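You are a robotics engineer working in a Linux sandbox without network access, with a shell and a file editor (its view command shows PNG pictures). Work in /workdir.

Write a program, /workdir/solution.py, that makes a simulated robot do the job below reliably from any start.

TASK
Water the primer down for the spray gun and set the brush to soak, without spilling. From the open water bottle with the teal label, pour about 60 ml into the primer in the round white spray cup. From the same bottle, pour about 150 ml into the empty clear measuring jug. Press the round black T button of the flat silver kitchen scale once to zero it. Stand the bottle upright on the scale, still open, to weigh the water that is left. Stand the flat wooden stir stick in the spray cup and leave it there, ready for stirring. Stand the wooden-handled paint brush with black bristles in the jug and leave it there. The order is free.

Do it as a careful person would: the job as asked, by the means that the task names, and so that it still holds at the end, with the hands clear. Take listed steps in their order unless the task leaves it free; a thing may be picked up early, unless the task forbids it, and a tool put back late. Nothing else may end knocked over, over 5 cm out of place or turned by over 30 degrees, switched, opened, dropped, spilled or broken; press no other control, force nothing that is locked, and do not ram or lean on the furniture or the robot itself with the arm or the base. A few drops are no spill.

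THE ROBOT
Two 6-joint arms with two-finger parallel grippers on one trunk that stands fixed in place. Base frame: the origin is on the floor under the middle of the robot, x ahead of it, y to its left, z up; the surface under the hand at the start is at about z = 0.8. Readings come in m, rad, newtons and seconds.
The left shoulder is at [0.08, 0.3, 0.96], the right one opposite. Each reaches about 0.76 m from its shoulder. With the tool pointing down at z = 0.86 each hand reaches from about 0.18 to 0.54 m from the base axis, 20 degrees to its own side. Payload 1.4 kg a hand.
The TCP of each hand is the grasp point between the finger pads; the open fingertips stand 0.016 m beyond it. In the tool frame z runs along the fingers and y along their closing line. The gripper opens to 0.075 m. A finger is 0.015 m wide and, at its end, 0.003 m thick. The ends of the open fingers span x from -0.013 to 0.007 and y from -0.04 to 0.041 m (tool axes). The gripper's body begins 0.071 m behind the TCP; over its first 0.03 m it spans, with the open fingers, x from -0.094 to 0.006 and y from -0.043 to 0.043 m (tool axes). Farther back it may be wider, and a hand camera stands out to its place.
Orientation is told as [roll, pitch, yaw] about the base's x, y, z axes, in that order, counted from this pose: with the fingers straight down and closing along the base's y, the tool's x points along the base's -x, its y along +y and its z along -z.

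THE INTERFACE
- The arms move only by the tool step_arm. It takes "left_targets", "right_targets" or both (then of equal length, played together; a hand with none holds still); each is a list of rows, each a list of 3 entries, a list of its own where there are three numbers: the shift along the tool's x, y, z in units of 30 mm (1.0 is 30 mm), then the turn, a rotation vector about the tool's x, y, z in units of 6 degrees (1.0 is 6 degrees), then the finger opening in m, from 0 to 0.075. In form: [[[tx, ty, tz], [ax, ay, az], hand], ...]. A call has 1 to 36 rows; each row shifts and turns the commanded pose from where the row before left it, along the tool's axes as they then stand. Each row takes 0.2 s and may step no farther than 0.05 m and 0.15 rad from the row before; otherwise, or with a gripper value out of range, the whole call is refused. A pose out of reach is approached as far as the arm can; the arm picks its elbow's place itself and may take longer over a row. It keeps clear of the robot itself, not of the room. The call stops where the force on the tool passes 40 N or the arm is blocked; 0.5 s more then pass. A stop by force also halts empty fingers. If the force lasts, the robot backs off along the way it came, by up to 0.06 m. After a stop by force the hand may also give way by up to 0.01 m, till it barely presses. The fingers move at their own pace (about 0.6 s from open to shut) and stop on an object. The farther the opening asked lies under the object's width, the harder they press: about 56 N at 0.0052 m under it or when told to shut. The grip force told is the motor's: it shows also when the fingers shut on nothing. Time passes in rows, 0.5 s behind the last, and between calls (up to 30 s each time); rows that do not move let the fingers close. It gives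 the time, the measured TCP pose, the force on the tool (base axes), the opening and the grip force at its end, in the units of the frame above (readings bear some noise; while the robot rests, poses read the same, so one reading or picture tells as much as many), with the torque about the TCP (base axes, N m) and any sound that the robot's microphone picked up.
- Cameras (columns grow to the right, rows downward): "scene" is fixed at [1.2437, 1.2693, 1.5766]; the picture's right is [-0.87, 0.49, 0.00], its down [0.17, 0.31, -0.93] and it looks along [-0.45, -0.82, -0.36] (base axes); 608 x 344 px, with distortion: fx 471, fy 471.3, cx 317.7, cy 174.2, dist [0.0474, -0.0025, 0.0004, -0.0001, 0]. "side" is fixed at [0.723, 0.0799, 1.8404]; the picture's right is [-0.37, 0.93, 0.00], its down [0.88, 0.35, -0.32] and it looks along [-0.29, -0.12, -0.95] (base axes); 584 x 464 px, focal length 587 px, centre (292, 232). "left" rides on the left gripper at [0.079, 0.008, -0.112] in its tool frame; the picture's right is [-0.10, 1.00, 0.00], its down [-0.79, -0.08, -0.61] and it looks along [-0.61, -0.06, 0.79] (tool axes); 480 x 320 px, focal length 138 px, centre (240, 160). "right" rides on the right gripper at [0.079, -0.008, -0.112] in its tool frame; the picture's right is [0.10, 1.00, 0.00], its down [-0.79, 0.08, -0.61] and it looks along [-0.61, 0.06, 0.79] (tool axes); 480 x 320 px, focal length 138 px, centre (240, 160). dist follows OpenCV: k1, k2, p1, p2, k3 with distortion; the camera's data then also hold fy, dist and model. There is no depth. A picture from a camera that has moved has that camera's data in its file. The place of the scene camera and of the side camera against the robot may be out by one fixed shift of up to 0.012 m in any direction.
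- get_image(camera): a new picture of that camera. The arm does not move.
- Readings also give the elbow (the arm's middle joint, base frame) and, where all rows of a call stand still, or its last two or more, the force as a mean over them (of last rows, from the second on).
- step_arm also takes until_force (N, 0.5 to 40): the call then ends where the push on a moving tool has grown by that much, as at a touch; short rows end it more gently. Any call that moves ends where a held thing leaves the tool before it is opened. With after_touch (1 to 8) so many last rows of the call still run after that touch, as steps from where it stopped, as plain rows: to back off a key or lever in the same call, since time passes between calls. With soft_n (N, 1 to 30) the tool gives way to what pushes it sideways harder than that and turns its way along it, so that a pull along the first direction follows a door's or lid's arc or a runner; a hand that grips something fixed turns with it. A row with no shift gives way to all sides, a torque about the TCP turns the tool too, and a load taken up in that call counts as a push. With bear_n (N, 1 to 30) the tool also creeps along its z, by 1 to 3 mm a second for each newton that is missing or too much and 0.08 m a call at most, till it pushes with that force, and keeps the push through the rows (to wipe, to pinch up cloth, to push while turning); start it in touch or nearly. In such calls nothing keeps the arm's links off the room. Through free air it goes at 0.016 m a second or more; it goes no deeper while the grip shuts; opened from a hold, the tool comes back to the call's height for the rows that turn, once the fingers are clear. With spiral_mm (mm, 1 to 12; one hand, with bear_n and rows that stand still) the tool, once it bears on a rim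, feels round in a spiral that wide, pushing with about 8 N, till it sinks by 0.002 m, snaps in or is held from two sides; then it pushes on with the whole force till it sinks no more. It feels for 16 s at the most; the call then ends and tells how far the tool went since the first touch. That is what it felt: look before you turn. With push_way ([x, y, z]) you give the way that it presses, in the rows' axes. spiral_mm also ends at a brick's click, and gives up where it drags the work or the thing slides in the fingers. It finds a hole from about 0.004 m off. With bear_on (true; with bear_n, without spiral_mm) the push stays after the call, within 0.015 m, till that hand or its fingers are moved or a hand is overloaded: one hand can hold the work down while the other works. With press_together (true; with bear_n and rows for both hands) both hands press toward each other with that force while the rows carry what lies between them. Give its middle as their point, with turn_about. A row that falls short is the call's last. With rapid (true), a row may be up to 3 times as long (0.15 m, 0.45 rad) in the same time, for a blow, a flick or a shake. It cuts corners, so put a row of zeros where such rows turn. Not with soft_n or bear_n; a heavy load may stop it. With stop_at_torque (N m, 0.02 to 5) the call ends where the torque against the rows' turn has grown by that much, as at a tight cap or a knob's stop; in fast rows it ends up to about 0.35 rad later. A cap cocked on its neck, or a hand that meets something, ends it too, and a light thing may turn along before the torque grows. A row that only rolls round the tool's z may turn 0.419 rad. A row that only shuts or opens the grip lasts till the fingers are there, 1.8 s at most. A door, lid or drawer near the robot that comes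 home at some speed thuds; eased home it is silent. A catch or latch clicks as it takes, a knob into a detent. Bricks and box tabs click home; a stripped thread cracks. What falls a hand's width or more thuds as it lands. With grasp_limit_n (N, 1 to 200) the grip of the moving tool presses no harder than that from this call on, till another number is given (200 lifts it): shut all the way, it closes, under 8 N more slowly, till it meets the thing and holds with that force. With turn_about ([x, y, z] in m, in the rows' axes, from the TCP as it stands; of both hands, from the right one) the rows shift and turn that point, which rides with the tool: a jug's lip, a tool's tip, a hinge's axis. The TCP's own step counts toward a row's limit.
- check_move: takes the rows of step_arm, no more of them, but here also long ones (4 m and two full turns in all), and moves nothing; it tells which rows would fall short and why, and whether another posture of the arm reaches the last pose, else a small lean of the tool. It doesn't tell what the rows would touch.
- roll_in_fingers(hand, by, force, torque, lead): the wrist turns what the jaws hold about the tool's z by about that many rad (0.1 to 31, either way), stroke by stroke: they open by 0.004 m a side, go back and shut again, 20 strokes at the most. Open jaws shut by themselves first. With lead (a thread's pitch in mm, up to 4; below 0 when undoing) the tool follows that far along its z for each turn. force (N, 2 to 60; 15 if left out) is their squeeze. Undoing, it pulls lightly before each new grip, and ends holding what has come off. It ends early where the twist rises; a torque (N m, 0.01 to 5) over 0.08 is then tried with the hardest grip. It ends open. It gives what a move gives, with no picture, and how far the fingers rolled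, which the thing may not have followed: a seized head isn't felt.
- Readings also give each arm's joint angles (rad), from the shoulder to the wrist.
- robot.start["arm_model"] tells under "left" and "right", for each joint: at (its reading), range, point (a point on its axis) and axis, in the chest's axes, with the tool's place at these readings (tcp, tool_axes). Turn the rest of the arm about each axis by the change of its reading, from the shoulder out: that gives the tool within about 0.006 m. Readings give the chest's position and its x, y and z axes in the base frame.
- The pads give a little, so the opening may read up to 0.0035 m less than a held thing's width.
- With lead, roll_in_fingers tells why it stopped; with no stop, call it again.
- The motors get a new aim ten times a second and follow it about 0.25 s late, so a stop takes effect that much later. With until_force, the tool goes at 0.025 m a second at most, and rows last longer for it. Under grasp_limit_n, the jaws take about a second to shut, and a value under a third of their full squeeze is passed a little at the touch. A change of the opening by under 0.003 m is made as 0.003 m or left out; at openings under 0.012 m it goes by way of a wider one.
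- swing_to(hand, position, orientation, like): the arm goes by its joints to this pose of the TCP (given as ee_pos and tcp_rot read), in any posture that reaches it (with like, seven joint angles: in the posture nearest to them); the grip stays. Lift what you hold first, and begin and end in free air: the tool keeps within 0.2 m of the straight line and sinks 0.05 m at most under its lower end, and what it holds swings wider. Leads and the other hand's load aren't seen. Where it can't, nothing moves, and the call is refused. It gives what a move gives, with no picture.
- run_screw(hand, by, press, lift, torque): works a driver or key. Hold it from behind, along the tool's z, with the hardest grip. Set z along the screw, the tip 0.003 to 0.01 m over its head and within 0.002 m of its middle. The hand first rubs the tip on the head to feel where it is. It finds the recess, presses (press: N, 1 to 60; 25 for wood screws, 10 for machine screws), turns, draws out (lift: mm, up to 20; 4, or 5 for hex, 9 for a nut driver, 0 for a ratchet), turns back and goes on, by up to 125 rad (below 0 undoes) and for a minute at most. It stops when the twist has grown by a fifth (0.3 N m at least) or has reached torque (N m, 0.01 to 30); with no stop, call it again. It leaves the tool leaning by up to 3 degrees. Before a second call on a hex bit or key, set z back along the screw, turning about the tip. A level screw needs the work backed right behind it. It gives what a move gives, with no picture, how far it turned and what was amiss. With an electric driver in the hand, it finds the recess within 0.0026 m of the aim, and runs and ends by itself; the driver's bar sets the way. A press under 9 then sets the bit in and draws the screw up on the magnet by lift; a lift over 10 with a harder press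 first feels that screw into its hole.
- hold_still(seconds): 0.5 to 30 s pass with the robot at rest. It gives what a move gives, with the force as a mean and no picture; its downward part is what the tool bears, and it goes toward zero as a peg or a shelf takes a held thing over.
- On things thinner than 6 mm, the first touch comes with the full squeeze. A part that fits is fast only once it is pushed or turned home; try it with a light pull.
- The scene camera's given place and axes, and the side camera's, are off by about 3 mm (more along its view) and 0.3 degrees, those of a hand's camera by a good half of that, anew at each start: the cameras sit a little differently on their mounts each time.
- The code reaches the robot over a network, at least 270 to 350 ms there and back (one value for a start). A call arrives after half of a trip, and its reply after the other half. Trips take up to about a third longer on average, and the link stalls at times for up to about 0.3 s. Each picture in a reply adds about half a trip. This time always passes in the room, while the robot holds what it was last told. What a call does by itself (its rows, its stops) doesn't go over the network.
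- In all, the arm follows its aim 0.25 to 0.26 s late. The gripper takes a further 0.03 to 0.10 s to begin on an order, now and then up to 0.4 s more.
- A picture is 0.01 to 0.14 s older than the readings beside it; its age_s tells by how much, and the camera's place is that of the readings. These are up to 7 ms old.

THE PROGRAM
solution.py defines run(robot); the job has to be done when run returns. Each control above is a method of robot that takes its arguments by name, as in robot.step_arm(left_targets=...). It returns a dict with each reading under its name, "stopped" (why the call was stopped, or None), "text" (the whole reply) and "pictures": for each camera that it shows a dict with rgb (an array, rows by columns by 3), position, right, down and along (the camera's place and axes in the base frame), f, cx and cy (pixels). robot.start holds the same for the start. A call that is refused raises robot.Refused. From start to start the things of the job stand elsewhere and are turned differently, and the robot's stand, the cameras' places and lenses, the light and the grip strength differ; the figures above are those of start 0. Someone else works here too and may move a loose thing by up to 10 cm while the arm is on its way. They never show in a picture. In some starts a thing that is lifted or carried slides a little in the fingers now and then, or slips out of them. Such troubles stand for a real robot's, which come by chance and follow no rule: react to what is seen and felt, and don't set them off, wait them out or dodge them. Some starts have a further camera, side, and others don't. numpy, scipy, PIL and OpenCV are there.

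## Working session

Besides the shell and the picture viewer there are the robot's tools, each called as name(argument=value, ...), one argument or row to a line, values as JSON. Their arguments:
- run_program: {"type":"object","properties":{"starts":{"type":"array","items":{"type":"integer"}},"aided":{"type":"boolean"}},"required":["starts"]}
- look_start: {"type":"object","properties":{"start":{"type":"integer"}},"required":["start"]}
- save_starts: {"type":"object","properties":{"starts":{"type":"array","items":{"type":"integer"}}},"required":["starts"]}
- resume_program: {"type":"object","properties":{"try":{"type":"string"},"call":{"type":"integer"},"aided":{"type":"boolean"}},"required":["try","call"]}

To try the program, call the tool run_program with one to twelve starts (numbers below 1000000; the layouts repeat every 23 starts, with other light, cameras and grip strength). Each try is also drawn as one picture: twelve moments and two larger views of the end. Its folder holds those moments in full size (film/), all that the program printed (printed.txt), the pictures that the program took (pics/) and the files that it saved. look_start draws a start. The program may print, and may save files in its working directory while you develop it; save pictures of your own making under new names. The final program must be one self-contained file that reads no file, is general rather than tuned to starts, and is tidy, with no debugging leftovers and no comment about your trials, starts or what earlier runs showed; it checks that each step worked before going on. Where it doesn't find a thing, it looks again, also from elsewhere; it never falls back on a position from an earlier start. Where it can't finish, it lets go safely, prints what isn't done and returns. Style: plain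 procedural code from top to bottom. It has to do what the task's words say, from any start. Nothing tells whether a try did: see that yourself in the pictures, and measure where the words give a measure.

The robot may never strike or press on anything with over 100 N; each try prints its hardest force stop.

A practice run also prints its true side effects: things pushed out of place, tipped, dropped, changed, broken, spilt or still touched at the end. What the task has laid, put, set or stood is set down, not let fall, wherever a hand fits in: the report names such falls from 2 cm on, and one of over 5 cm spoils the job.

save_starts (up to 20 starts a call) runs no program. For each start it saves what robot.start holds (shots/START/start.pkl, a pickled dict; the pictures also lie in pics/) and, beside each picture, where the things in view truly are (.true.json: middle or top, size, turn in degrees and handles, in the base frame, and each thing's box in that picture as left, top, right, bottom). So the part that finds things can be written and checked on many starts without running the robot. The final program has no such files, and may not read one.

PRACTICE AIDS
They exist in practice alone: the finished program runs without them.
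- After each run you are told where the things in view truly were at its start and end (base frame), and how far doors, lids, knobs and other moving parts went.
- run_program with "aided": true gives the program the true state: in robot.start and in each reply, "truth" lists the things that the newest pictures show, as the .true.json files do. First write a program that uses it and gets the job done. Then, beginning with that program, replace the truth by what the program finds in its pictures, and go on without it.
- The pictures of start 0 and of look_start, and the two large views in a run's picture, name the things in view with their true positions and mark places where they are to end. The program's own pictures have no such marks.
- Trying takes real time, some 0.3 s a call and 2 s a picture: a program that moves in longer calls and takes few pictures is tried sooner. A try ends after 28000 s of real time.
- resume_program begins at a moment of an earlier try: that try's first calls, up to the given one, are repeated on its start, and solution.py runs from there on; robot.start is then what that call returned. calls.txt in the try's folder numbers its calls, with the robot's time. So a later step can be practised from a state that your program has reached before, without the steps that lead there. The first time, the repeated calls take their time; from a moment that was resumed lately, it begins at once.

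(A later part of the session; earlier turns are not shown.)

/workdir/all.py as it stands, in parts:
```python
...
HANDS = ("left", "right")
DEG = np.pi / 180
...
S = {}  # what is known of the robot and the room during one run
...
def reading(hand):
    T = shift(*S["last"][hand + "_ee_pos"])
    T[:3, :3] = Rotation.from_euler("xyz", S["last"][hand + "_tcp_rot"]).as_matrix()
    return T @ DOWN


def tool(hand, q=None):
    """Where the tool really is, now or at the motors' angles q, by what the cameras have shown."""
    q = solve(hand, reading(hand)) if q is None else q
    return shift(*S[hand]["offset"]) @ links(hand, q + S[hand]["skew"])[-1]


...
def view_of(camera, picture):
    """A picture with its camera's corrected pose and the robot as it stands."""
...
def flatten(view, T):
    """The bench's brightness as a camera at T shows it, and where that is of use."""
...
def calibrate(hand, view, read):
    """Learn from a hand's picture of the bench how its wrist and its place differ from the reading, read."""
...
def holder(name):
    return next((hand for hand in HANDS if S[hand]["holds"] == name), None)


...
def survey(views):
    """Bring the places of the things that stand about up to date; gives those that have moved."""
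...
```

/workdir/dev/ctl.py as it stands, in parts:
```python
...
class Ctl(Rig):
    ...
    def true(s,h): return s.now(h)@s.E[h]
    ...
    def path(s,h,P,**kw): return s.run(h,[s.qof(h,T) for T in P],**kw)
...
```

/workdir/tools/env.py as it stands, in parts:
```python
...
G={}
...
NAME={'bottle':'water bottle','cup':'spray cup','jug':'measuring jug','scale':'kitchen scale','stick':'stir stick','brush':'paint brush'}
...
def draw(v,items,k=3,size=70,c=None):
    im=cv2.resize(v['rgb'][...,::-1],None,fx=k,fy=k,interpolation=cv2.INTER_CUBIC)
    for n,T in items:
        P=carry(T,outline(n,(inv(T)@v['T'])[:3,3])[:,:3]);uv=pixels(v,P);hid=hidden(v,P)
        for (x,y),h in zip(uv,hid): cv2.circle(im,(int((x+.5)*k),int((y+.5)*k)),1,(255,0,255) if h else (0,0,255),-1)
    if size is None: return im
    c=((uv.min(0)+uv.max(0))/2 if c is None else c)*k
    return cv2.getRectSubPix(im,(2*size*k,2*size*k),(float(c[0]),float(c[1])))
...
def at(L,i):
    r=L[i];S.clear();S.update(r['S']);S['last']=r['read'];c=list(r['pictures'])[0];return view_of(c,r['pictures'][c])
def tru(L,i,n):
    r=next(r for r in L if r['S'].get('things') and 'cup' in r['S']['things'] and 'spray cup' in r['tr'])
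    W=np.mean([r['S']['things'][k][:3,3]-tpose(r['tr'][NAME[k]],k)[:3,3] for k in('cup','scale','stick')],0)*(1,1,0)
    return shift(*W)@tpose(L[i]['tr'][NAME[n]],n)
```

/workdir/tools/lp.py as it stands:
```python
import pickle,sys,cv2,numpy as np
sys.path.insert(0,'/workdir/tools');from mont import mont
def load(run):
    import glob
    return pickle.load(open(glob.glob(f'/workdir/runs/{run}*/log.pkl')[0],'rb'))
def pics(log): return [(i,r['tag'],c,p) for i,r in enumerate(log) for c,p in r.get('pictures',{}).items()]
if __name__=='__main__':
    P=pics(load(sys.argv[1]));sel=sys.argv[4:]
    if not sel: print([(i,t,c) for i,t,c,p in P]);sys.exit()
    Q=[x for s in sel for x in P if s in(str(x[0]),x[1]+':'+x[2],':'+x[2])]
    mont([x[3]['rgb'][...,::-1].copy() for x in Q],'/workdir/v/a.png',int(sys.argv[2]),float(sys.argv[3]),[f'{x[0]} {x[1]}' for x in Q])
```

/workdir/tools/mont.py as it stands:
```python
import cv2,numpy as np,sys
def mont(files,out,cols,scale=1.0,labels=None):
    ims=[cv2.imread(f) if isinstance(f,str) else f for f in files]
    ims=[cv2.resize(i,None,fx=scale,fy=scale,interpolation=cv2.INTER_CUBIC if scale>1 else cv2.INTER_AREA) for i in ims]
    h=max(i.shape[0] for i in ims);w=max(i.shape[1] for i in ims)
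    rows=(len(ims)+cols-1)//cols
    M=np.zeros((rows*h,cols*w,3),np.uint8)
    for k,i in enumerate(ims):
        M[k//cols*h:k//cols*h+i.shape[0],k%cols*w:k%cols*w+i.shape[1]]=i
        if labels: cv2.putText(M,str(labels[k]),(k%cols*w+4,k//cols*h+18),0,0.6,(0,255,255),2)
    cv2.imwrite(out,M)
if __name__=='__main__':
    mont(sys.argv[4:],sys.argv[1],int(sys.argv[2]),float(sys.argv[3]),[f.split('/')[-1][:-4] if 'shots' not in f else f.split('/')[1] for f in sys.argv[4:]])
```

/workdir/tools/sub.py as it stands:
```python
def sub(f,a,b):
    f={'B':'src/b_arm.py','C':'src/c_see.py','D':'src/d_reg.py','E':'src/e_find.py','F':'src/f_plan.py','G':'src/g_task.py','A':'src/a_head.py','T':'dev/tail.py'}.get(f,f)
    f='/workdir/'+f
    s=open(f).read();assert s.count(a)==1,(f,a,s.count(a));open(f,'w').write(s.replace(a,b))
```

run_program(
  starts=[4618,4607,4623,4626,4628,4632,4645,4613,4639,4650],
  aided=true,
)

```text
start 4618: the program ran to its end; ended at 635 s after 271 calls; force stops 0; side effects: none; picture: runs/043_start4618/film.png
truly, at the start (base frame, m): kitchen scale tare button middle [0.454, 0.275, 0.819], slid to -0.0 (shut 0.0, open 0.002); water bottle middle [0.776, 0.256, 0.9], turned 130.0 degrees; spray cup middle [0.493, 0.141, 0.859], turned 26.0 degrees; measuring jug middle [0.608, -0.044, 0.873], turned 176.0 degrees; kitchen scale pan top [0.558, 0.33, 0.818], turned -90.0 degrees; stir stick middle [0.373, 0.171, 0.802], turned -95.0 degrees; paint brush middle [0.419, -0.165, 0.808], turned -180.0 degrees; water bottle cap middle [0.41, 0.37, 0.805], turned -90.0 degrees; kitchen scale middle [0.54, 0.33, 0.809], turned -90.0 degrees
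truly, at the end (base frame, m): kitchen scale tare button middle [0.454, 0.275, 0.819], slid to -0.0 (shut 0.0, open 0.002); water bottle middle [0.559, 0.332, 0.918], turned 152.0 degrees; spray cup middle [0.493, 0.141, 0.859], turned 26.0 degrees; measuring jug middle [0.607, -0.043, 0.873], turned 175.0 degrees; kitchen scale pan top [0.558, 0.33, 0.818], turned -90.0 degrees; stir stick middle [0.538, 0.148, 0.937], turned -170.0 degrees; paint brush middle [0.653, -0.03, 0.908], turned -150.0 degrees; water bottle cap middle [0.41, 0.37, 0.805], turned -90.0 degrees; kitchen scale middle [0.54, 0.33, 0.809], turned -90.0 degrees
truly, parts that move: kitchen scale tare button slides from 0 (shut) to 2 (open) mm: -0 at the start, -0 to 2 on the way, -0 at the end
By the scale, the jug got 142 ml and the cup 57 ml.

start 4607: the program ran to its end; ended at 653 s after 277 calls; force stops 0; side effects: none; picture: runs/043_start4607/film.png
truly, at the start (base frame, m): kitchen scale tare button middle [0.354, 0.175, 0.819], slid to -0.0 (shut 0.0, open 0.002); water bottle middle [0.682, 0.081, 0.9], turned -138.0 degrees; spray cup middle [0.469, 0.045, 0.859], turned -4.0 degrees; measuring jug middle [0.462, -0.116, 0.872], turned 176.0 degrees; kitchen scale pan top [0.458, 0.23, 0.818], turned -90.0 degrees; stir stick middle [0.327, -0.027, 0.802], turned -89.0 degrees; paint brush middle [0.319, -0.265, 0.808], turned -180.0 degrees; kitchen scale middle [0.44, 0.23, 0.809], turned -90.0 degrees; water bottle cap middle [0.31, 0.27, 0.805], turned -90.0 degrees; paint can key middle [0.834, 0.271, 0.803], turned -51.0 degrees
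truly, at the end (base frame, m): kitchen scale tare button middle [0.354, 0.175, 0.819], slid to -0.0 (shut 0.0, open 0.002); water bottle middle [0.457, 0.238, 0.918], turned -54.0 degrees; spray cup middle [0.469, 0.045, 0.859], turned -4.0 degrees; measuring jug middle [0.462, -0.116, 0.872], turned 176.0 degrees; kitchen scale pan top [0.458, 0.23, 0.818], turned -90.0 degrees; stir stick middle [0.511, 0.037, 0.935], turned 169.0 degrees; paint brush middle [0.485, -0.097, 0.901], turned -102.0 degrees; water bottle cap middle [0.31, 0.27, 0.805], turned -90.0 degrees; kitchen scale middle [0.44, 0.23, 0.809], turned -90.0 degrees
truly, parts that move: kitchen scale tare button slides from 0 (shut) to 2 (open) mm: -0 at the start, -0 to 2 on the way, -0 at the end
Mishap: the arm was stopped: stopped in row 10 (right hand): the held thing left the tool; the commanded pose is now the measured one
Mishap: the brush is not seen where it was
By the scale, the jug got 147 ml and the cup 57 ml.

start 4623: the program ran to its end; ended at 681 s after 282 calls; force stops 0; side effects: none; picture: runs/043_start4623/film.png
truly, at the start (base frame, m): kitchen scale tare button middle [0.454, 0.125, 0.819], slid to -0.0 (shut 0.0, open 0.002); water bottle middle [0.704, 0.036, 0.9], turned -119.0 degrees; spray cup middle [0.532, 0.006, 0.859], turned -175.0 degrees; measuring jug middle [0.599, -0.176, 0.873], turned 6.0 degrees; kitchen scale pan top [0.558, 0.18, 0.818], turned -90.0 degrees; stir stick middle [0.42, -0.02, 0.802], turned -90.0 degrees; paint brush middle [0.419, -0.315, 0.808], turned -180.0 degrees; water bottle cap middle [0.41, 0.22, 0.805], turned -90.0 degrees; kitchen scale middle [0.54, 0.18, 0.809], turned -90.0 degrees
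truly, at the end (base frame, m): kitchen scale tare button middle [0.454, 0.125, 0.819], slid to -0.0 (shut 0.0, open 0.002); water bottle middle [0.563, 0.183, 0.918], turned -118.0 degrees; spray cup middle [0.532, 0.006, 0.859], turned -175.0 degrees; measuring jug middle [0.6, -0.177, 0.873], turned 6.0 degrees; kitchen scale pan top [0.558, 0.18, 0.818], turned -90.0 degrees; stir stick middle [0.576, 0.007, 0.936], turned -180.0 degrees; paint brush middle [0.616, -0.164, 0.908], turned -168.0 degrees; water bottle cap middle [0.41, 0.22, 0.805], turned -90.0 degrees; kitchen scale middle [0.54, 0.18, 0.809], turned -90.0 degrees
truly, parts that move: kitchen scale tare button slides from 0 (shut) to 2 (open) mm: -0 at the start, -0 to 1.8 on the way, -0 at the end
Mishap: the brush is not seen where it was
By the scale, the jug got 142 ml and the cup 62 ml.

start 4626: the program ran to its end; ended at 688 s after 270 calls; force stops 0; side effects: none; picture: runs/043_start4626/film.png
truly, at the start (base frame, m): kitchen scale tare button middle [0.404, 0.175, 0.819], slid to -0.0 (shut 0.0, open 0.002); water bottle middle [0.697, 0.063, 0.9], turned 111.0 degrees; spray cup middle [0.543, 0.034, 0.86], turned -18.0 degrees; measuring jug middle [0.568, -0.154, 0.873], turned 2.0 degrees; kitchen scale pan top [0.508, 0.23, 0.818], turned -90.0 degrees; stir stick middle [0.37, 0.03, 0.802], turned -90.0 degrees; paint brush middle [0.369, -0.265, 0.808], turned -180.0 degrees; water bottle cap middle [0.36, 0.27, 0.805], turned -90.0 degrees; kitchen scale middle [0.49, 0.23, 0.809], turned -90.0 degrees
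truly, at the end (base frame, m): kitchen scale tare button middle [0.404, 0.175, 0.819], slid to -0.0 (shut 0.0, open 0.002); water bottle middle [0.506, 0.226, 0.918], turned 95.0 degrees; spray cup middle [0.543, 0.035, 0.86], turned -17.0 degrees; measuring jug middle [0.57, -0.153, 0.873], turned 2.0 degrees; kitchen scale pan top [0.508, 0.23, 0.818], turned -90.0 degrees; stir stick middle [0.592, 0.043, 0.94], turned -169.0 degrees; paint brush middle [0.57, -0.139, 0.9], turned -136.0 degrees; water bottle cap middle [0.36, 0.27, 0.805], turned -90.0 degrees; kitchen scale middle [0.49, 0.23, 0.809], turned -90.0 degrees
truly, parts that move: kitchen scale tare button slides from 0 (shut) to 2 (open) mm: -0 at the start, -0 to 2 on the way, -0 at the end
By the scale, the jug got 143 ml and the cup 74 ml.

start 4628: the program ran to its end; ended at 669 s after 273 calls; force stops 0; side effects: none; picture: runs/043_start4628/film.png
truly, at the start (base frame, m): kitchen scale tare button middle [0.454, 0.175, 0.819], slid to -0.0 (shut 0.0, open 0.002); water bottle middle [0.778, 0.157, 0.9], turned -77.0 degrees; spray cup middle [0.611, 0.016, 0.86], turned -119.0 degrees; measuring jug middle [0.57, -0.175, 0.872], turned -90.0 degrees; kitchen scale pan top [0.558, 0.23, 0.818], turned -90.0 degrees; stir stick middle [0.383, -0.032, 0.802], turned -86.0 degrees; paint brush middle [0.419, -0.265, 0.808], turned -180.0 degrees; water bottle cap middle [0.41, 0.27, 0.805], turned -90.0 degrees; kitchen scale middle [0.54, 0.23, 0.809], turned -90.0 degrees
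truly, at the end (base frame, m): kitchen scale tare button middle [0.454, 0.175, 0.819], slid to -0.0 (shut 0.0, open 0.002); water bottle middle [0.562, 0.237, 0.918], turned 91.0 degrees; spray cup middle [0.611, 0.016, 0.86], turned -119.0 degrees; measuring jug middle [0.57, -0.175, 0.872], turned -90.0 degrees; kitchen scale pan top [0.558, 0.23, 0.818], turned -90.0 degrees; stir stick middle [0.655, 0.015, 0.937], turned -180.0 degrees; paint brush middle [0.579, -0.136, 0.902], turned -133.0 degrees; water bottle cap middle [0.41, 0.27, 0.805], turned -90.0 degrees; kitchen scale middle [0.54, 0.23, 0.809], turned -90.0 degrees
truly, parts that move: kitchen scale tare button slides from 0 (shut) to 2 (open) mm: -0 at the start, -0 to 2 on the way, -0 at the end
By the scale, the jug got 143 ml and the cup 59 ml.

start 4632: the program ran to its end; ended at 729 s after 292 calls; force stops 0; side effects: none; picture: runs/043_start4632/film.png
truly, at the start (base frame, m): kitchen scale tare button middle [0.404, 0.225, 0.819], slid to -0.0 (shut 0.0, open 0.002); water bottle middle [0.753, 0.195, 0.9], turned -165.0 degrees; spray cup middle [0.551, 0.07, 0.86], turned -41.0 degrees; measuring jug middle [0.52, -0.125, 0.872], turned -90.0 degrees; kitchen scale pan top [0.508, 0.28, 0.818], turned -90.0 degrees; stir stick middle [0.37, 0.08, 0.802], turned -90.0 degrees; paint brush middle [0.369, -0.215, 0.808], turned -180.0 degrees; water bottle cap middle [0.36, 0.32, 0.805], turned -90.0 degrees; kitchen scale middle [0.49, 0.28, 0.809], turned -90.0 degrees
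truly, at the end (base frame, m): kitchen scale tare button middle [0.404, 0.225, 0.819], slid to -0.0 (shut 0.0, open 0.002); water bottle middle [0.517, 0.287, 0.918], turned -176.0 degrees; spray cup middle [0.551, 0.07, 0.86], turned -41.0 degrees; measuring jug middle [0.52, -0.124, 0.872], turned -90.0 degrees; kitchen scale pan top [0.508, 0.28, 0.818], turned -90.0 degrees; stir stick middle [0.586, 0.044, 0.936], turned 145.0 degrees; paint brush middle [0.536, -0.083, 0.905], turned -124.0 degrees; water bottle cap middle [0.36, 0.32, 0.805], turned -90.0 degrees; kitchen scale middle [0.49, 0.28, 0.809], turned -90.0 degrees
truly, parts that move: kitchen scale tare button slides from 0 (shut) to 2 (open) mm: -0 at the start, -0 to 2 on the way, -0 at the end
Mishap: the arm was stopped: stopped in row 11 (left hand): the held thing left the tool; the commanded pose is now the measured one
By the scale, the jug got 144 ml and the cup 63 ml.

start 4645: the program ran to its end; ended at 648 s after 271 calls; force stops 0; side effects: none; picture: runs/043_start4645/film.png
truly, at the start (base frame, m): kitchen scale tare button middle [0.504, 0.125, 0.819], slid to -0.0 (shut 0.0, open 0.002); water bottle middle [0.765, 0.062, 0.9], turned 140.0 degrees; spray cup middle [0.6, -0.022, 0.859], turned -87.0 degrees; measuring jug middle [0.624, -0.197, 0.872], turned -15.0 degrees; kitchen scale pan top [0.608, 0.18, 0.818], turned -90.0 degrees; stir stick middle [0.469, -0.099, 0.802], turned 77.0 degrees; paint brush middle [0.469, -0.315, 0.808], turned -180.0 degrees; water bottle cap middle [0.46, 0.22, 0.805], turned -90.0 degrees; kitchen scale middle [0.59, 0.18, 0.809], turned -90.0 degrees
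truly, at the end (base frame, m): kitchen scale tare button middle [0.504, 0.125, 0.819], slid to -0.0 (shut 0.0, open 0.002); water bottle middle [0.612, 0.192, 0.917], turned 173.0 degrees; spray cup middle [0.6, -0.022, 0.859], turned -87.0 degrees; measuring jug middle [0.624, -0.197, 0.872], turned -15.0 degrees; kitchen scale pan top [0.608, 0.18, 0.818], turned -90.0 degrees; stir stick middle [0.643, -0.014, 0.936], turned -169.0 degrees; paint brush middle [0.634, -0.167, 0.909], turned -132.0 degrees; water bottle cap middle [0.46, 0.22, 0.805], turned -90.0 degrees
truly, parts that move: kitchen scale tare button slides from 0 (shut) to 2 (open) mm: -0 at the start, -0 to 1 on the way, -0 at the end
By the scale, the jug got 142 ml and the cup 62 ml.

start 4613: the program ran to its end; ended at 800 s after 332 calls; force stops 0; side effects: none; picture: runs/043_start4613/film.png
truly, at the start (base frame, m): kitchen scale tare button middle [0.454, 0.175, 0.819], slid to -0.0 (shut 0.0, open 0.002); water bottle middle [0.822, 0.172, 0.9], turned -114.0 degrees; spray cup middle [0.506, 0.047, 0.859], turned -87.0 degrees; measuring jug middle [0.599, -0.135, 0.873], turned -158.0 degrees; kitchen scale pan top [0.558, 0.23, 0.818], turned -90.0 degrees; stir stick middle [0.371, 0.025, 0.802], turned -86.0 degrees; paint brush middle [0.419, -0.265, 0.808], turned -180.0 degrees; water bottle cap middle [0.41, 0.27, 0.805], turned -90.0 degrees; kitchen scale middle [0.54, 0.23, 0.809], turned -90.0 degrees
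truly, at the end (base frame, m): kitchen scale tare button middle [0.454, 0.175, 0.819], slid to -0.0 (shut 0.0, open 0.002); water bottle middle [0.555, 0.235, 0.918], turned -153.0 degrees; spray cup middle [0.506, 0.047, 0.859], turned -87.0 degrees; measuring jug middle [0.601, -0.135, 0.873], turned -159.0 degrees; kitchen scale pan top [0.558, 0.23, 0.818], turned -90.0 degrees; stir stick middle [0.542, 0.062, 0.932], turned -159.0 degrees; paint brush middle [0.652, -0.114, 0.907], turned -163.0 degrees; water bottle cap middle [0.41, 0.27, 0.805], turned -90.0 degrees; kitchen scale middle [0.54, 0.23, 0.809], turned -90.0 degrees
truly, parts that move: kitchen scale tare button slides from 0 (shut) to 2 (open) mm: -0 at the start, -0 to 1.9 on the way, -0 at the end
Mishap: the brush has been moved
By the scale, the jug got 150 ml and the cup 63 ml.

start 4639: the program ran to its end; ended at 692 s after 273 calls; force stops 0; side effects: none; picture: runs/043_start4639/film.png
truly, at the start (base frame, m): kitchen scale tare button middle [0.404, 0.225, 0.819], slid to -0.0 (shut 0.0, open 0.002); water bottle middle [0.788, 0.203, 0.9], turned -49.0 degrees; spray cup middle [0.562, 0.072, 0.86], turned 12.0 degrees; measuring jug middle [0.562, -0.193, 0.873], turned 90.0 degrees; kitchen scale pan top [0.508, 0.28, 0.818], turned -90.0 degrees; stir stick middle [0.37, 0.08, 0.802], turned -90.0 degrees; paint brush middle [0.369, -0.215, 0.808], turned -180.0 degrees; water bottle cap middle [0.36, 0.32, 0.805], turned -90.0 degrees; kitchen scale middle [0.49, 0.28, 0.809], turned -90.0 degrees
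truly, at the end (base frame, m): kitchen scale tare button middle [0.404, 0.225, 0.819], slid to -0.0 (shut 0.0, open 0.002); water bottle middle [0.51, 0.278, 0.918], turned -2.0 degrees; spray cup middle [0.562, 0.072, 0.86], turned 12.0 degrees; measuring jug middle [0.563, -0.193, 0.873], turned 90.0 degrees; kitchen scale pan top [0.508, 0.28, 0.818], turned -90.0 degrees; stir stick middle [0.606, 0.078, 0.937], turned -173.0 degrees; paint brush middle [0.583, -0.201, 0.9], turned -160.0 degrees; water bottle cap middle [0.36, 0.32, 0.805], turned -90.0 degrees; kitchen scale middle [0.49, 0.28, 0.809], turned -90.0 degrees
truly, parts that move: kitchen scale tare button slides from 0 (shut) to 2 (open) mm: -0 at the start, -0 to 2 on the way, -0 at the end
By the scale, the jug got 142 ml and the cup 68 ml.

start 4650: the program ran to its end; ended at 723 s after 297 calls; force stops 0; side effects: none; picture: runs/043_start4650/film.png
truly, at the start (base frame, m): kitchen scale tare button middle [0.404, 0.175, 0.819], slid to -0.0 (shut 0.0, open 0.002); water bottle middle [0.701, 0.051, 0.9], turned -78.0 degrees; spray cup middle [0.539, 0.014, 0.86], turned -108.0 degrees; measuring jug middle [0.532, -0.161, 0.873], turned -179.0 degrees; kitchen scale pan top [0.508, 0.23, 0.818], turned -90.0 degrees; stir stick middle [0.396, -0.037, 0.802], turned 98.0 degrees; paint brush middle [0.369, -0.265, 0.808], turned -180.0 degrees; water bottle cap middle [0.36, 0.27, 0.805], turned -90.0 degrees; kitchen scale middle [0.49, 0.23, 0.809], turned -90.0 degrees
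truly, at the end (base frame, m): kitchen scale tare button middle [0.404, 0.175, 0.819], slid to -0.0 (shut 0.0, open 0.002); water bottle middle [0.511, 0.234, 0.918], turned -100.0 degrees; spray cup middle [0.539, 0.014, 0.86], turned -108.0 degrees; measuring jug middle [0.533, -0.161, 0.873], turned -179.0 degrees; kitchen scale pan top [0.508, 0.23, 0.818], turned -90.0 degrees; stir stick middle [0.585, 0.011, 0.938], turned 176.0 degrees; paint brush middle [0.556, -0.141, 0.9], turned -115.0 degrees; water bottle cap middle [0.36, 0.27, 0.805], turned -90.0 degrees; kitchen scale middle [0.49, 0.23, 0.809], turned -90.0 degrees
truly, parts that move: kitchen scale tare button slides from 0 (shut) to 2 (open) mm: -0 at the start, -0 to 2 on the way, -0 at the end
Mishap: the brush has been moved
By the scale, the jug got 153 ml and the cup 59 ml.
```

```bash
cd /workdir && rm -f dev/resume.py && for d in runs/037_* runs/040_* runs/043_*; do echo $(basename $d | sed 's/_start/ /') $(grep -E 'POURED|WEIGH' $d/out.txt | sed -E "s/.*POURED \('(.)..', ([0-9.]+)\).*/\1\2>/; s/.*POURED None/none/; s/.*WEIGH ([0-9]+) .*bias (.*)/\1(\2)/" | sed -E 's/([0-9]+\.[0-9])[0-9]+>/\1>/' | tr '\n' ' '); done
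```

```text
037 4600 346(0.0) j110.0> 226(-0.51) j26.0> 205(-0.25) j9> 200(-0.04) c47.0> 142(-0.66)
037 4602 346(0.0) j110.0> 220(-0.82) j21.7> 205(-0.47) j9> 197(-0.42) none 197(-0.42) c47.0> 154(-0.19) c16.9> 139(-0.09)
037 4603 346(0.0) j110.0> 226(-0.51) j26.0> 211(0.06) j15> 193(-0.1) c47.0> 134(-0.78)
037 4604 346(0.0) j110.0> 228(-0.41) j27.4> 203(-0.29) c47.0> 165(0.21) none 165(0.21) c20.4> 141(0.0)
037 4605 346(0.0) j110.0> 228(-0.41) j27.4> 202(-0.34) c47.0> 151(-0.56) c9> 144(-0.45)
037 4611 346(0.0) j110.0> 212(-1.23) j16> 196(-1.23) c47.0> 156(-0.85) c19.0> 134(-1.02)
037 4612 346(0.0) j110.0> 219(-0.87) j21.0> 203(-0.61) c47.0> 165(-0.12) c20.4> 146(-0.04)
037 4613 345(0.0)
037 4614 346(0.0) j110.0> 233(-0.15) j30.9> 210(0.26) j14> 199(0.41) c47.0> 151(0.36) c12> 133(0.01)
037 4615 346(0.0) j110.0> 208(-1.44) j12> 198(-1.34) c47.0> 173(-0.14) c29.5> 143(-0.17)
037 4616 346(0.0) j110.0> 223(-0.67) j23.9> 203(-0.47) c47.0> 156(-0.47) c13> 142(-0.52)
037 4636 346(0.0) j110.0> 225(-0.56) j25.2> 207(-0.19) j11> 195(-0.24) c47.0> 150(-0.13) c15> 137(-0.01)
040 4601 346(0.0) j110.0> 224(-0.62) j24.5> 201(-0.53) c47.0> 150(-0.76) c9> 144(-0.58)
040 4606 346(0.0) j110.0> 219(-0.87) j21.0> 203(-0.61) c47.0> 164(-0.17) c19.7> 143(-0.24)
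040 4607 346(0.0) j110.0> 232(-0.21) j30.2> 200(-0.3) c47.0> 176(0.95) c30.2> 142(0.73)
040 4608 346(0.0) j110.0> 220(-0.82) j21.7> 200(-0.73) c47.0> 167(0.04) c23.9> 141(-0.08)
040 4609 346(0.0) j110.0> 239(0.15) j35.0> 200(-0.05) c47.0> 155(0.06) c15> 137(-0.11)
040 4610 346(0.0) j110.0> 218(-0.93) j20.4> 204(-0.59) c47.0> 160(-0.43) c16> 140(-0.66)
040 4615 346(0.0) j110.0> 193(-2.22) c47.0> 167(-1.07) none 167(-1.07) c28.7> 144(-0.74) c11> 135(-0.62)
040 4617 346(0.0) j110.0> 227(-0.46) j26.7> 200(-0.48) c47.0> 157(-0.26) c16.9> 140(-0.26)
040 4619 346(0.0) j110.0> 224(-0.62) j24.5> 202(-0.48) c47.0> 159(-0.26) c16.9> 141(-0.32)
040 4620 346(0.0) j110.0> 215(-1.08) j18.2> 201(-0.86) c47.0> 158(-0.64) c16.9> 142(-0.58)
040 4621 346(0.0) j110.0> 188(-2.49) c47.0> 179(-0.4) c40.6> 126(-1.12)
040 4622 346(0.0) j110.0> 217(-0.98) j19.7> 200(-0.84) c47.0> 170(0.09) c26.0> 144(0.09)
043 4607 346(0.0) j110.0> 217(-0.98) j19.7> 199(-0.89) c47.0> 161(-0.39) c20.4> 142(-0.31)
043 4613 346(0.0) j110.0> 232(-0.21) j30.2> 205(-0.04) j9> 196(-0.04) c47.0> 148(-0.1) c12> 133(-0.27)
043 4618 346(0.0) j110.0> 225(-0.56) j25.2> 204(-0.34) c47.0> 158(-0.29) c14> 147(-0.12)
043 4623 346(0.0) j110.0> 221(-0.77) j22.5> 204(-0.48) c47.0> 162(-0.21) c17.6> 142(-0.35)
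043 4626 346(0.0) j110.0> 254(0.92) j45.5> 213(1.16) j16.9> 203(1.52) c47.0> 129(-0.01)
043 4628 346(0.0) j110.0> 215(-1.08) j18.2> 203(-0.75) c47.0> 174(0.22) c26.7> 144(0.04)
043 4632 346(0.0) j110.0> 215(-1.08) j18.2> 202(-0.8) c47.0> 164(-0.31) c20.4> 139(-0.57)
043 4639 346(0.0) j110.0> 235(-0.05) j32.3> 204(0.02) c47.0> 162(0.29) c17.6> 136(-0.19)
043 4645 346(0.0) j110.0> 228(-0.41) j27.4> 204(-0.23) c47.0> 158(-0.18) c14> 142(-0.29)
043 4650 346(0.0) j110.0> 236(0.0) j33.0> 215(0.62) j18.2> 193(0.43) c47.0> 145(0.37) c12> 134(0.43)
```

```bash
cd /workdir && python - <<'E'
import sys; sys.path.insert(0,'tools')
from sub import sub
sub('G','dose = min(missing, .7 * missing + 5)','dose = min(missing, .62 * missing + 4)')
E
cd tools; cat > u8.py <<'E'
from env import *
import re
rows=[]
for f in sorted(glob.glob('/workdir/runs/043_*'))[:9:3]:
    L=pickle.load(open(f+'/log.pkl','rb'));t=open(f+'/out.txt').read()
    J=[next(j for j in range(int(i),999) if L[j]['tag']=='get_image') for i in re.findall(r'LOOKOUT (\d+)',t)]
    A=[(n,int(i)) for n,i in re.findall(r'AT (\w+) (\d+)',t)];cups=[i for n,i in A if n=='cup'];jugs=[i for n,i in A if n=='jug']
    H=[int(i) for i in re.findall(r'HOLD (\d+)',t)]
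    ims=[]
    for j in J+[jugs[0],cups[0],cups[-1],jugs[-1],H[0],H[1]]:
        v=at(L,j);th=[(n,T) for n,T in S['things'].items() if not holder(n)]+[(S[h]['holds'],tool(h)@S[h]['grip']) for h in HANDS if S[h]['holds']]
        ims.append(cv2.resize(draw(v,th,k=2,size=None),(372,248),interpolation=cv2.INTER_AREA))
    rows+=[np.hstack(ims[:4]),np.hstack(ims[4:])]
cv2.imwrite('/workdir/v/u8.png',np.vstack(rows))
E
python u8.py
```

```text
(no output)
```

View /workdir/v/u8.png

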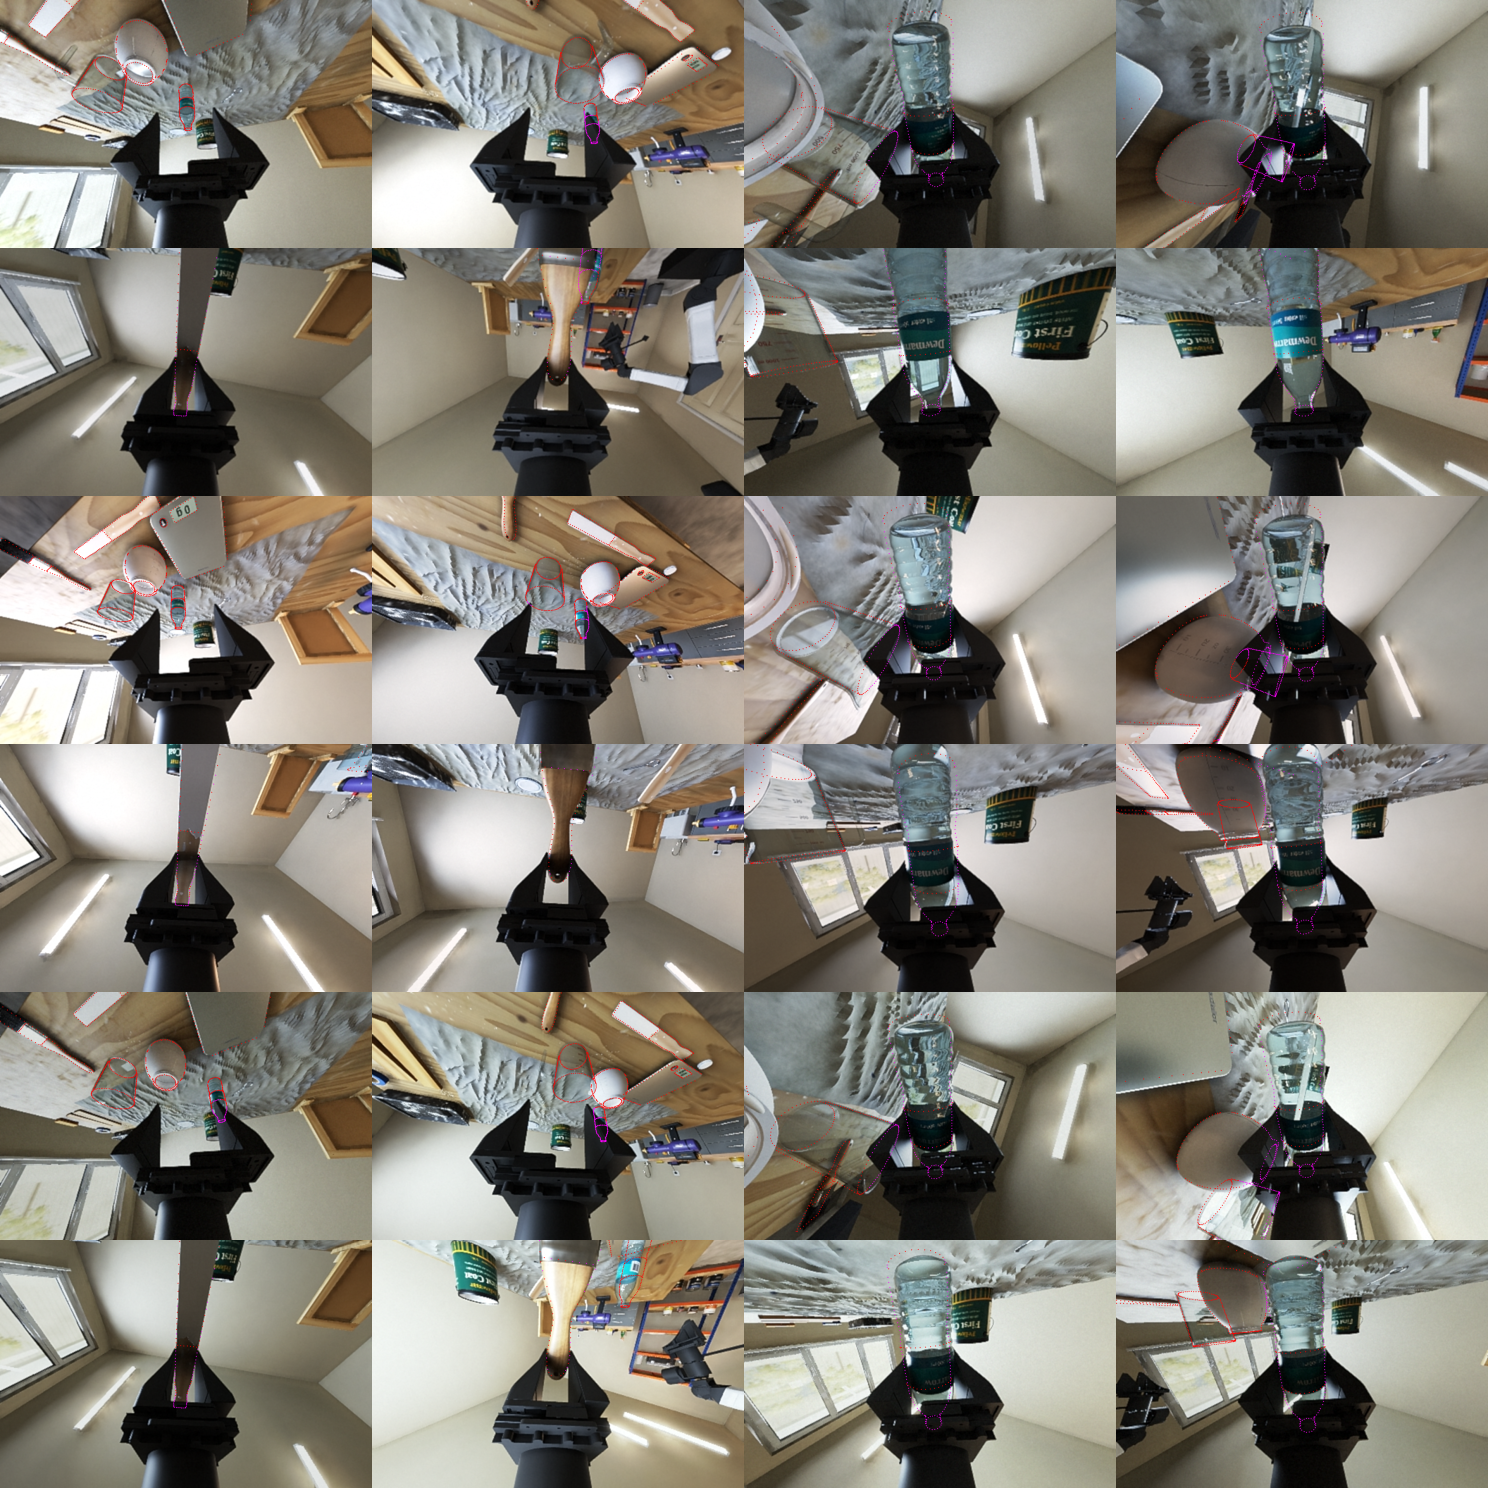

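```bash
cd /workdir/tools; cat > u9.py <<'E'
from env import *
import re
R=[0];_r=register
def reg(*a): r=_r(*a);R[0]=r[1];return r
G['register']=reg
for f in sorted(glob.glob('/workdir/runs/043_*'))[int(sys.argv[1])::2]:
    L=pickle.load(open(f+'/log.pkl','rb'));t=open(f+'/out.txt').read()
    J=[next(j for j in range(int(i),999) if L[j]['tag']=='get_image') for i in re.findall(r'LOOKOUT (\d+)',t)]
    js=next(j for j,r in enumerate(L) if 'scene' in r.get('pictures',{}) and j)
    ref=L[J[1]+1]['S'];true={n:tru(L,J[1],n) for n in NAME} if 0 else ref['things']
    v=at(L,js);S.update(fixed={'scene':np.eye(4)},things={},match={});sv=view_of('scene',L[js]['pictures']['scene']);S['bench']=flatten(sv,sv['T'])
    o=f[-4:];V=[]
    for j,h in zip(J,HANDS):
        S[h].update(offset=np.zeros(3),skew=np.zeros(6),sure=False);S['last']=L[j]['read'];v=view_of(h,L[j]['pictures'][h]);calibrate(h,v,reading(h));V.append(v)
        o+=f' | {h[0]} q{R[0]:.2f} d{((S[h]["offset"]-ref[h]["offset"])*1e3).round().astype(int)} {((S[h]["skew"]-ref[h]["skew"])[3:]/DEG).round(1)}'
    t0=time.time();survey(V+[sv])
    print(o,f'{time.time()-t0:.0f}s');print('    ',' '.join(f'{n[:3]} {S["match"][n]:.2f}'+(str(((S['things'][n]-true[n])[:2,3]*1e3).round().astype(int)) if n in S['things'] else '--') for n in NAME),flush=True)
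E
export OMP_NUM_THREADS=1 OPENBLAS_NUM_THREADS=1; (python u9.py 0 > /tmp/a.txt 2>&1 &); python u9.py 1; sleep 15; cat /tmp/a.txt
```

```text
4613 | l q0.38 d[-5  6 -7] [-0.5  0.1 -0.4] | r q0.39 d[5 5 5] [0.7 0.3 0.1] 11s
     bot 0.70[-2  7] cup 0.50[-3  9] jug 0.00-- sca 0.57[-2 -2] sti 0.84[-1 11] bru 0.44[ 4 24]
4623 | l q0.33 d[ 1 -6  0] [ 0.1  0.3 -0.3] | r q0.41 d[9 4 4] [ 0.9 -0.2  0.1] 11s
     bot 0.65[ 0 -1] cup 0.46[-1 -2] jug 0.31[ 0 -3] sca 0.67[ 1 -3] sti 0.72[ 2 -2] bru 0.53[2 7]
4628 | l q0.14 d[-16  -4   4] [-1.9  0.4  0.1] | r q0.43 d[ 4 -1 -1] [-1.  -1.6  0.5] 11s
     bot 0.56[ 14 -13] cup 0.40[ 16 -15] jug 0.26[17 -9] sca 0.45[ 20 -22] sti 0.67[ 18 -11] bru 0.44[15 -7]
4639 | l q0.21 d[-4  2 -2] [-0.6 -0.1 -0.9] | r q0.23 d[ 0 -3  3] [-0.2 -0.7  1.6] 15s
     bot 0.63[12  4] cup 0.00-- jug 0.28[8 0] sca 0.54[17 -2] sti 0.64[10 -1] bru 0.43[ 5 -3]
4650 | l q0.27 d[13 -5  8] [ 1.8  0.7 -0.5] | r q0.41 d[0 5 1] [-0.5 -0.4  0.1] 16s
     bot 0.63[5 4] cup 0.37[0 6] jug 0.32[8 2] sca 0.61[8 6] sti 0.64[6 3] bru 0.49[-8  4]
4607 | l q0.51 d[ 1 -5  6] [ 0.8  0.7 -0.9] | r q0.21 d[-9 -4 -1] [-1.  -0.2 -1. ] 19s
     bot 0.66[-3  2] cup 0.00-- jug 0.33[-3 -3] sca 0.48[-4  4] sti 0.81[-1 -8] bru 0.00--
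4618 | l q0.30 d[ 19 -12   2] [ 0.7 -0.  -0.7] | r q0.50 d[ 8 -6 -5] [-0.9 -0.5 -0.1] 13s
     bot 0.56[ 8 -9] cup 0.53[12 -9] jug 0.29[ 14 -10] sca 0.62[ 15 -12] sti 0.74[ 16 -12] bru 0.51[ 15 -10]
4626 | l q0.25 d[ 26  -5 -15] [ 1.8  2.3 -1.1] | r q0.17 d[ 4 -1  1] [2.5 0.8 1.6] 24s
     bot 0.56[14  7] cup 0.00-- jug 0.27[-317  177] sca 0.00-- sti 0.00-- bru 0.00--
4632 | l q0.26 d[ 4 12  7] [ 0.5 -2.2  1. ] | r q0.17 d[-4 10  3] [ 2.  -3.8 -0.6] 23s
     bot 0.68[ 1 -8] cup 0.00-- jug 0.26[ -8 -19] sca 0.00-- sti 0.00-- bru 0.00--
```

```bash
cd /workdir && ls && ls src dev tools && wc -l src/*.py && cat mk.sh
```

```text
__pycache__
all.py
dev
mk.sh
pics
runs
shots
solution.py
src
start0
tools
v
dev:
__pycache__
cam.py
ctl.py
exp_dip.py
kin.py
reg.py
tail.py

src:
a_head.py
b_arm.py
c_see.py
d_reg.py
e_find.py
f_plan.py
g_task.py

tools:
a1.py
a2.py
a3.py
a4.py
a5.py
a6.py
a7.py
a8.py
a9.py
b1.py
b2.py
b3.py
b4.py
b5.py
b6.py
b7.py
c1.py
c10.py
c11.py
c12.py
c2.py
c3.py
c4.py
c5.py
c6.py
c7.py
c8.py
c9.py
d1.py
d2.py
dry.py
env.py
j1.py
j2.py
j3.py
j4.py
j5.py
j6.py
k1.py
k2.py
lp.py
mont.py
o1.py
p1.py
p2.py
prep.py
qerr.py
r1.py
r2.py
r3.py
r4.py
r5.py
r6.py
sub.py
summ.py
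t1.py
t2.py
t3.py
t4.py
t5.py
t6.py
u1.py
u2.py
u3.py
u4.py
u5.py
u6.py
u7.py
u8.py
u9.py
   79 src/a_head.py
  155 src/b_arm.py
  274 src/c_see.py
   95 src/d_reg.py
  119 src/e_find.py
  156 src/f_plan.py
  650 src/g_task.py
 1528 total
#!/bin/sh
cd /workdir
if [ "$1" = final ]; then cat src/*.py > solution.py; else cat src/*.py dev/tail.py > solution.py; fi
python -m py_compile solution.py && wc -l solution.py
```

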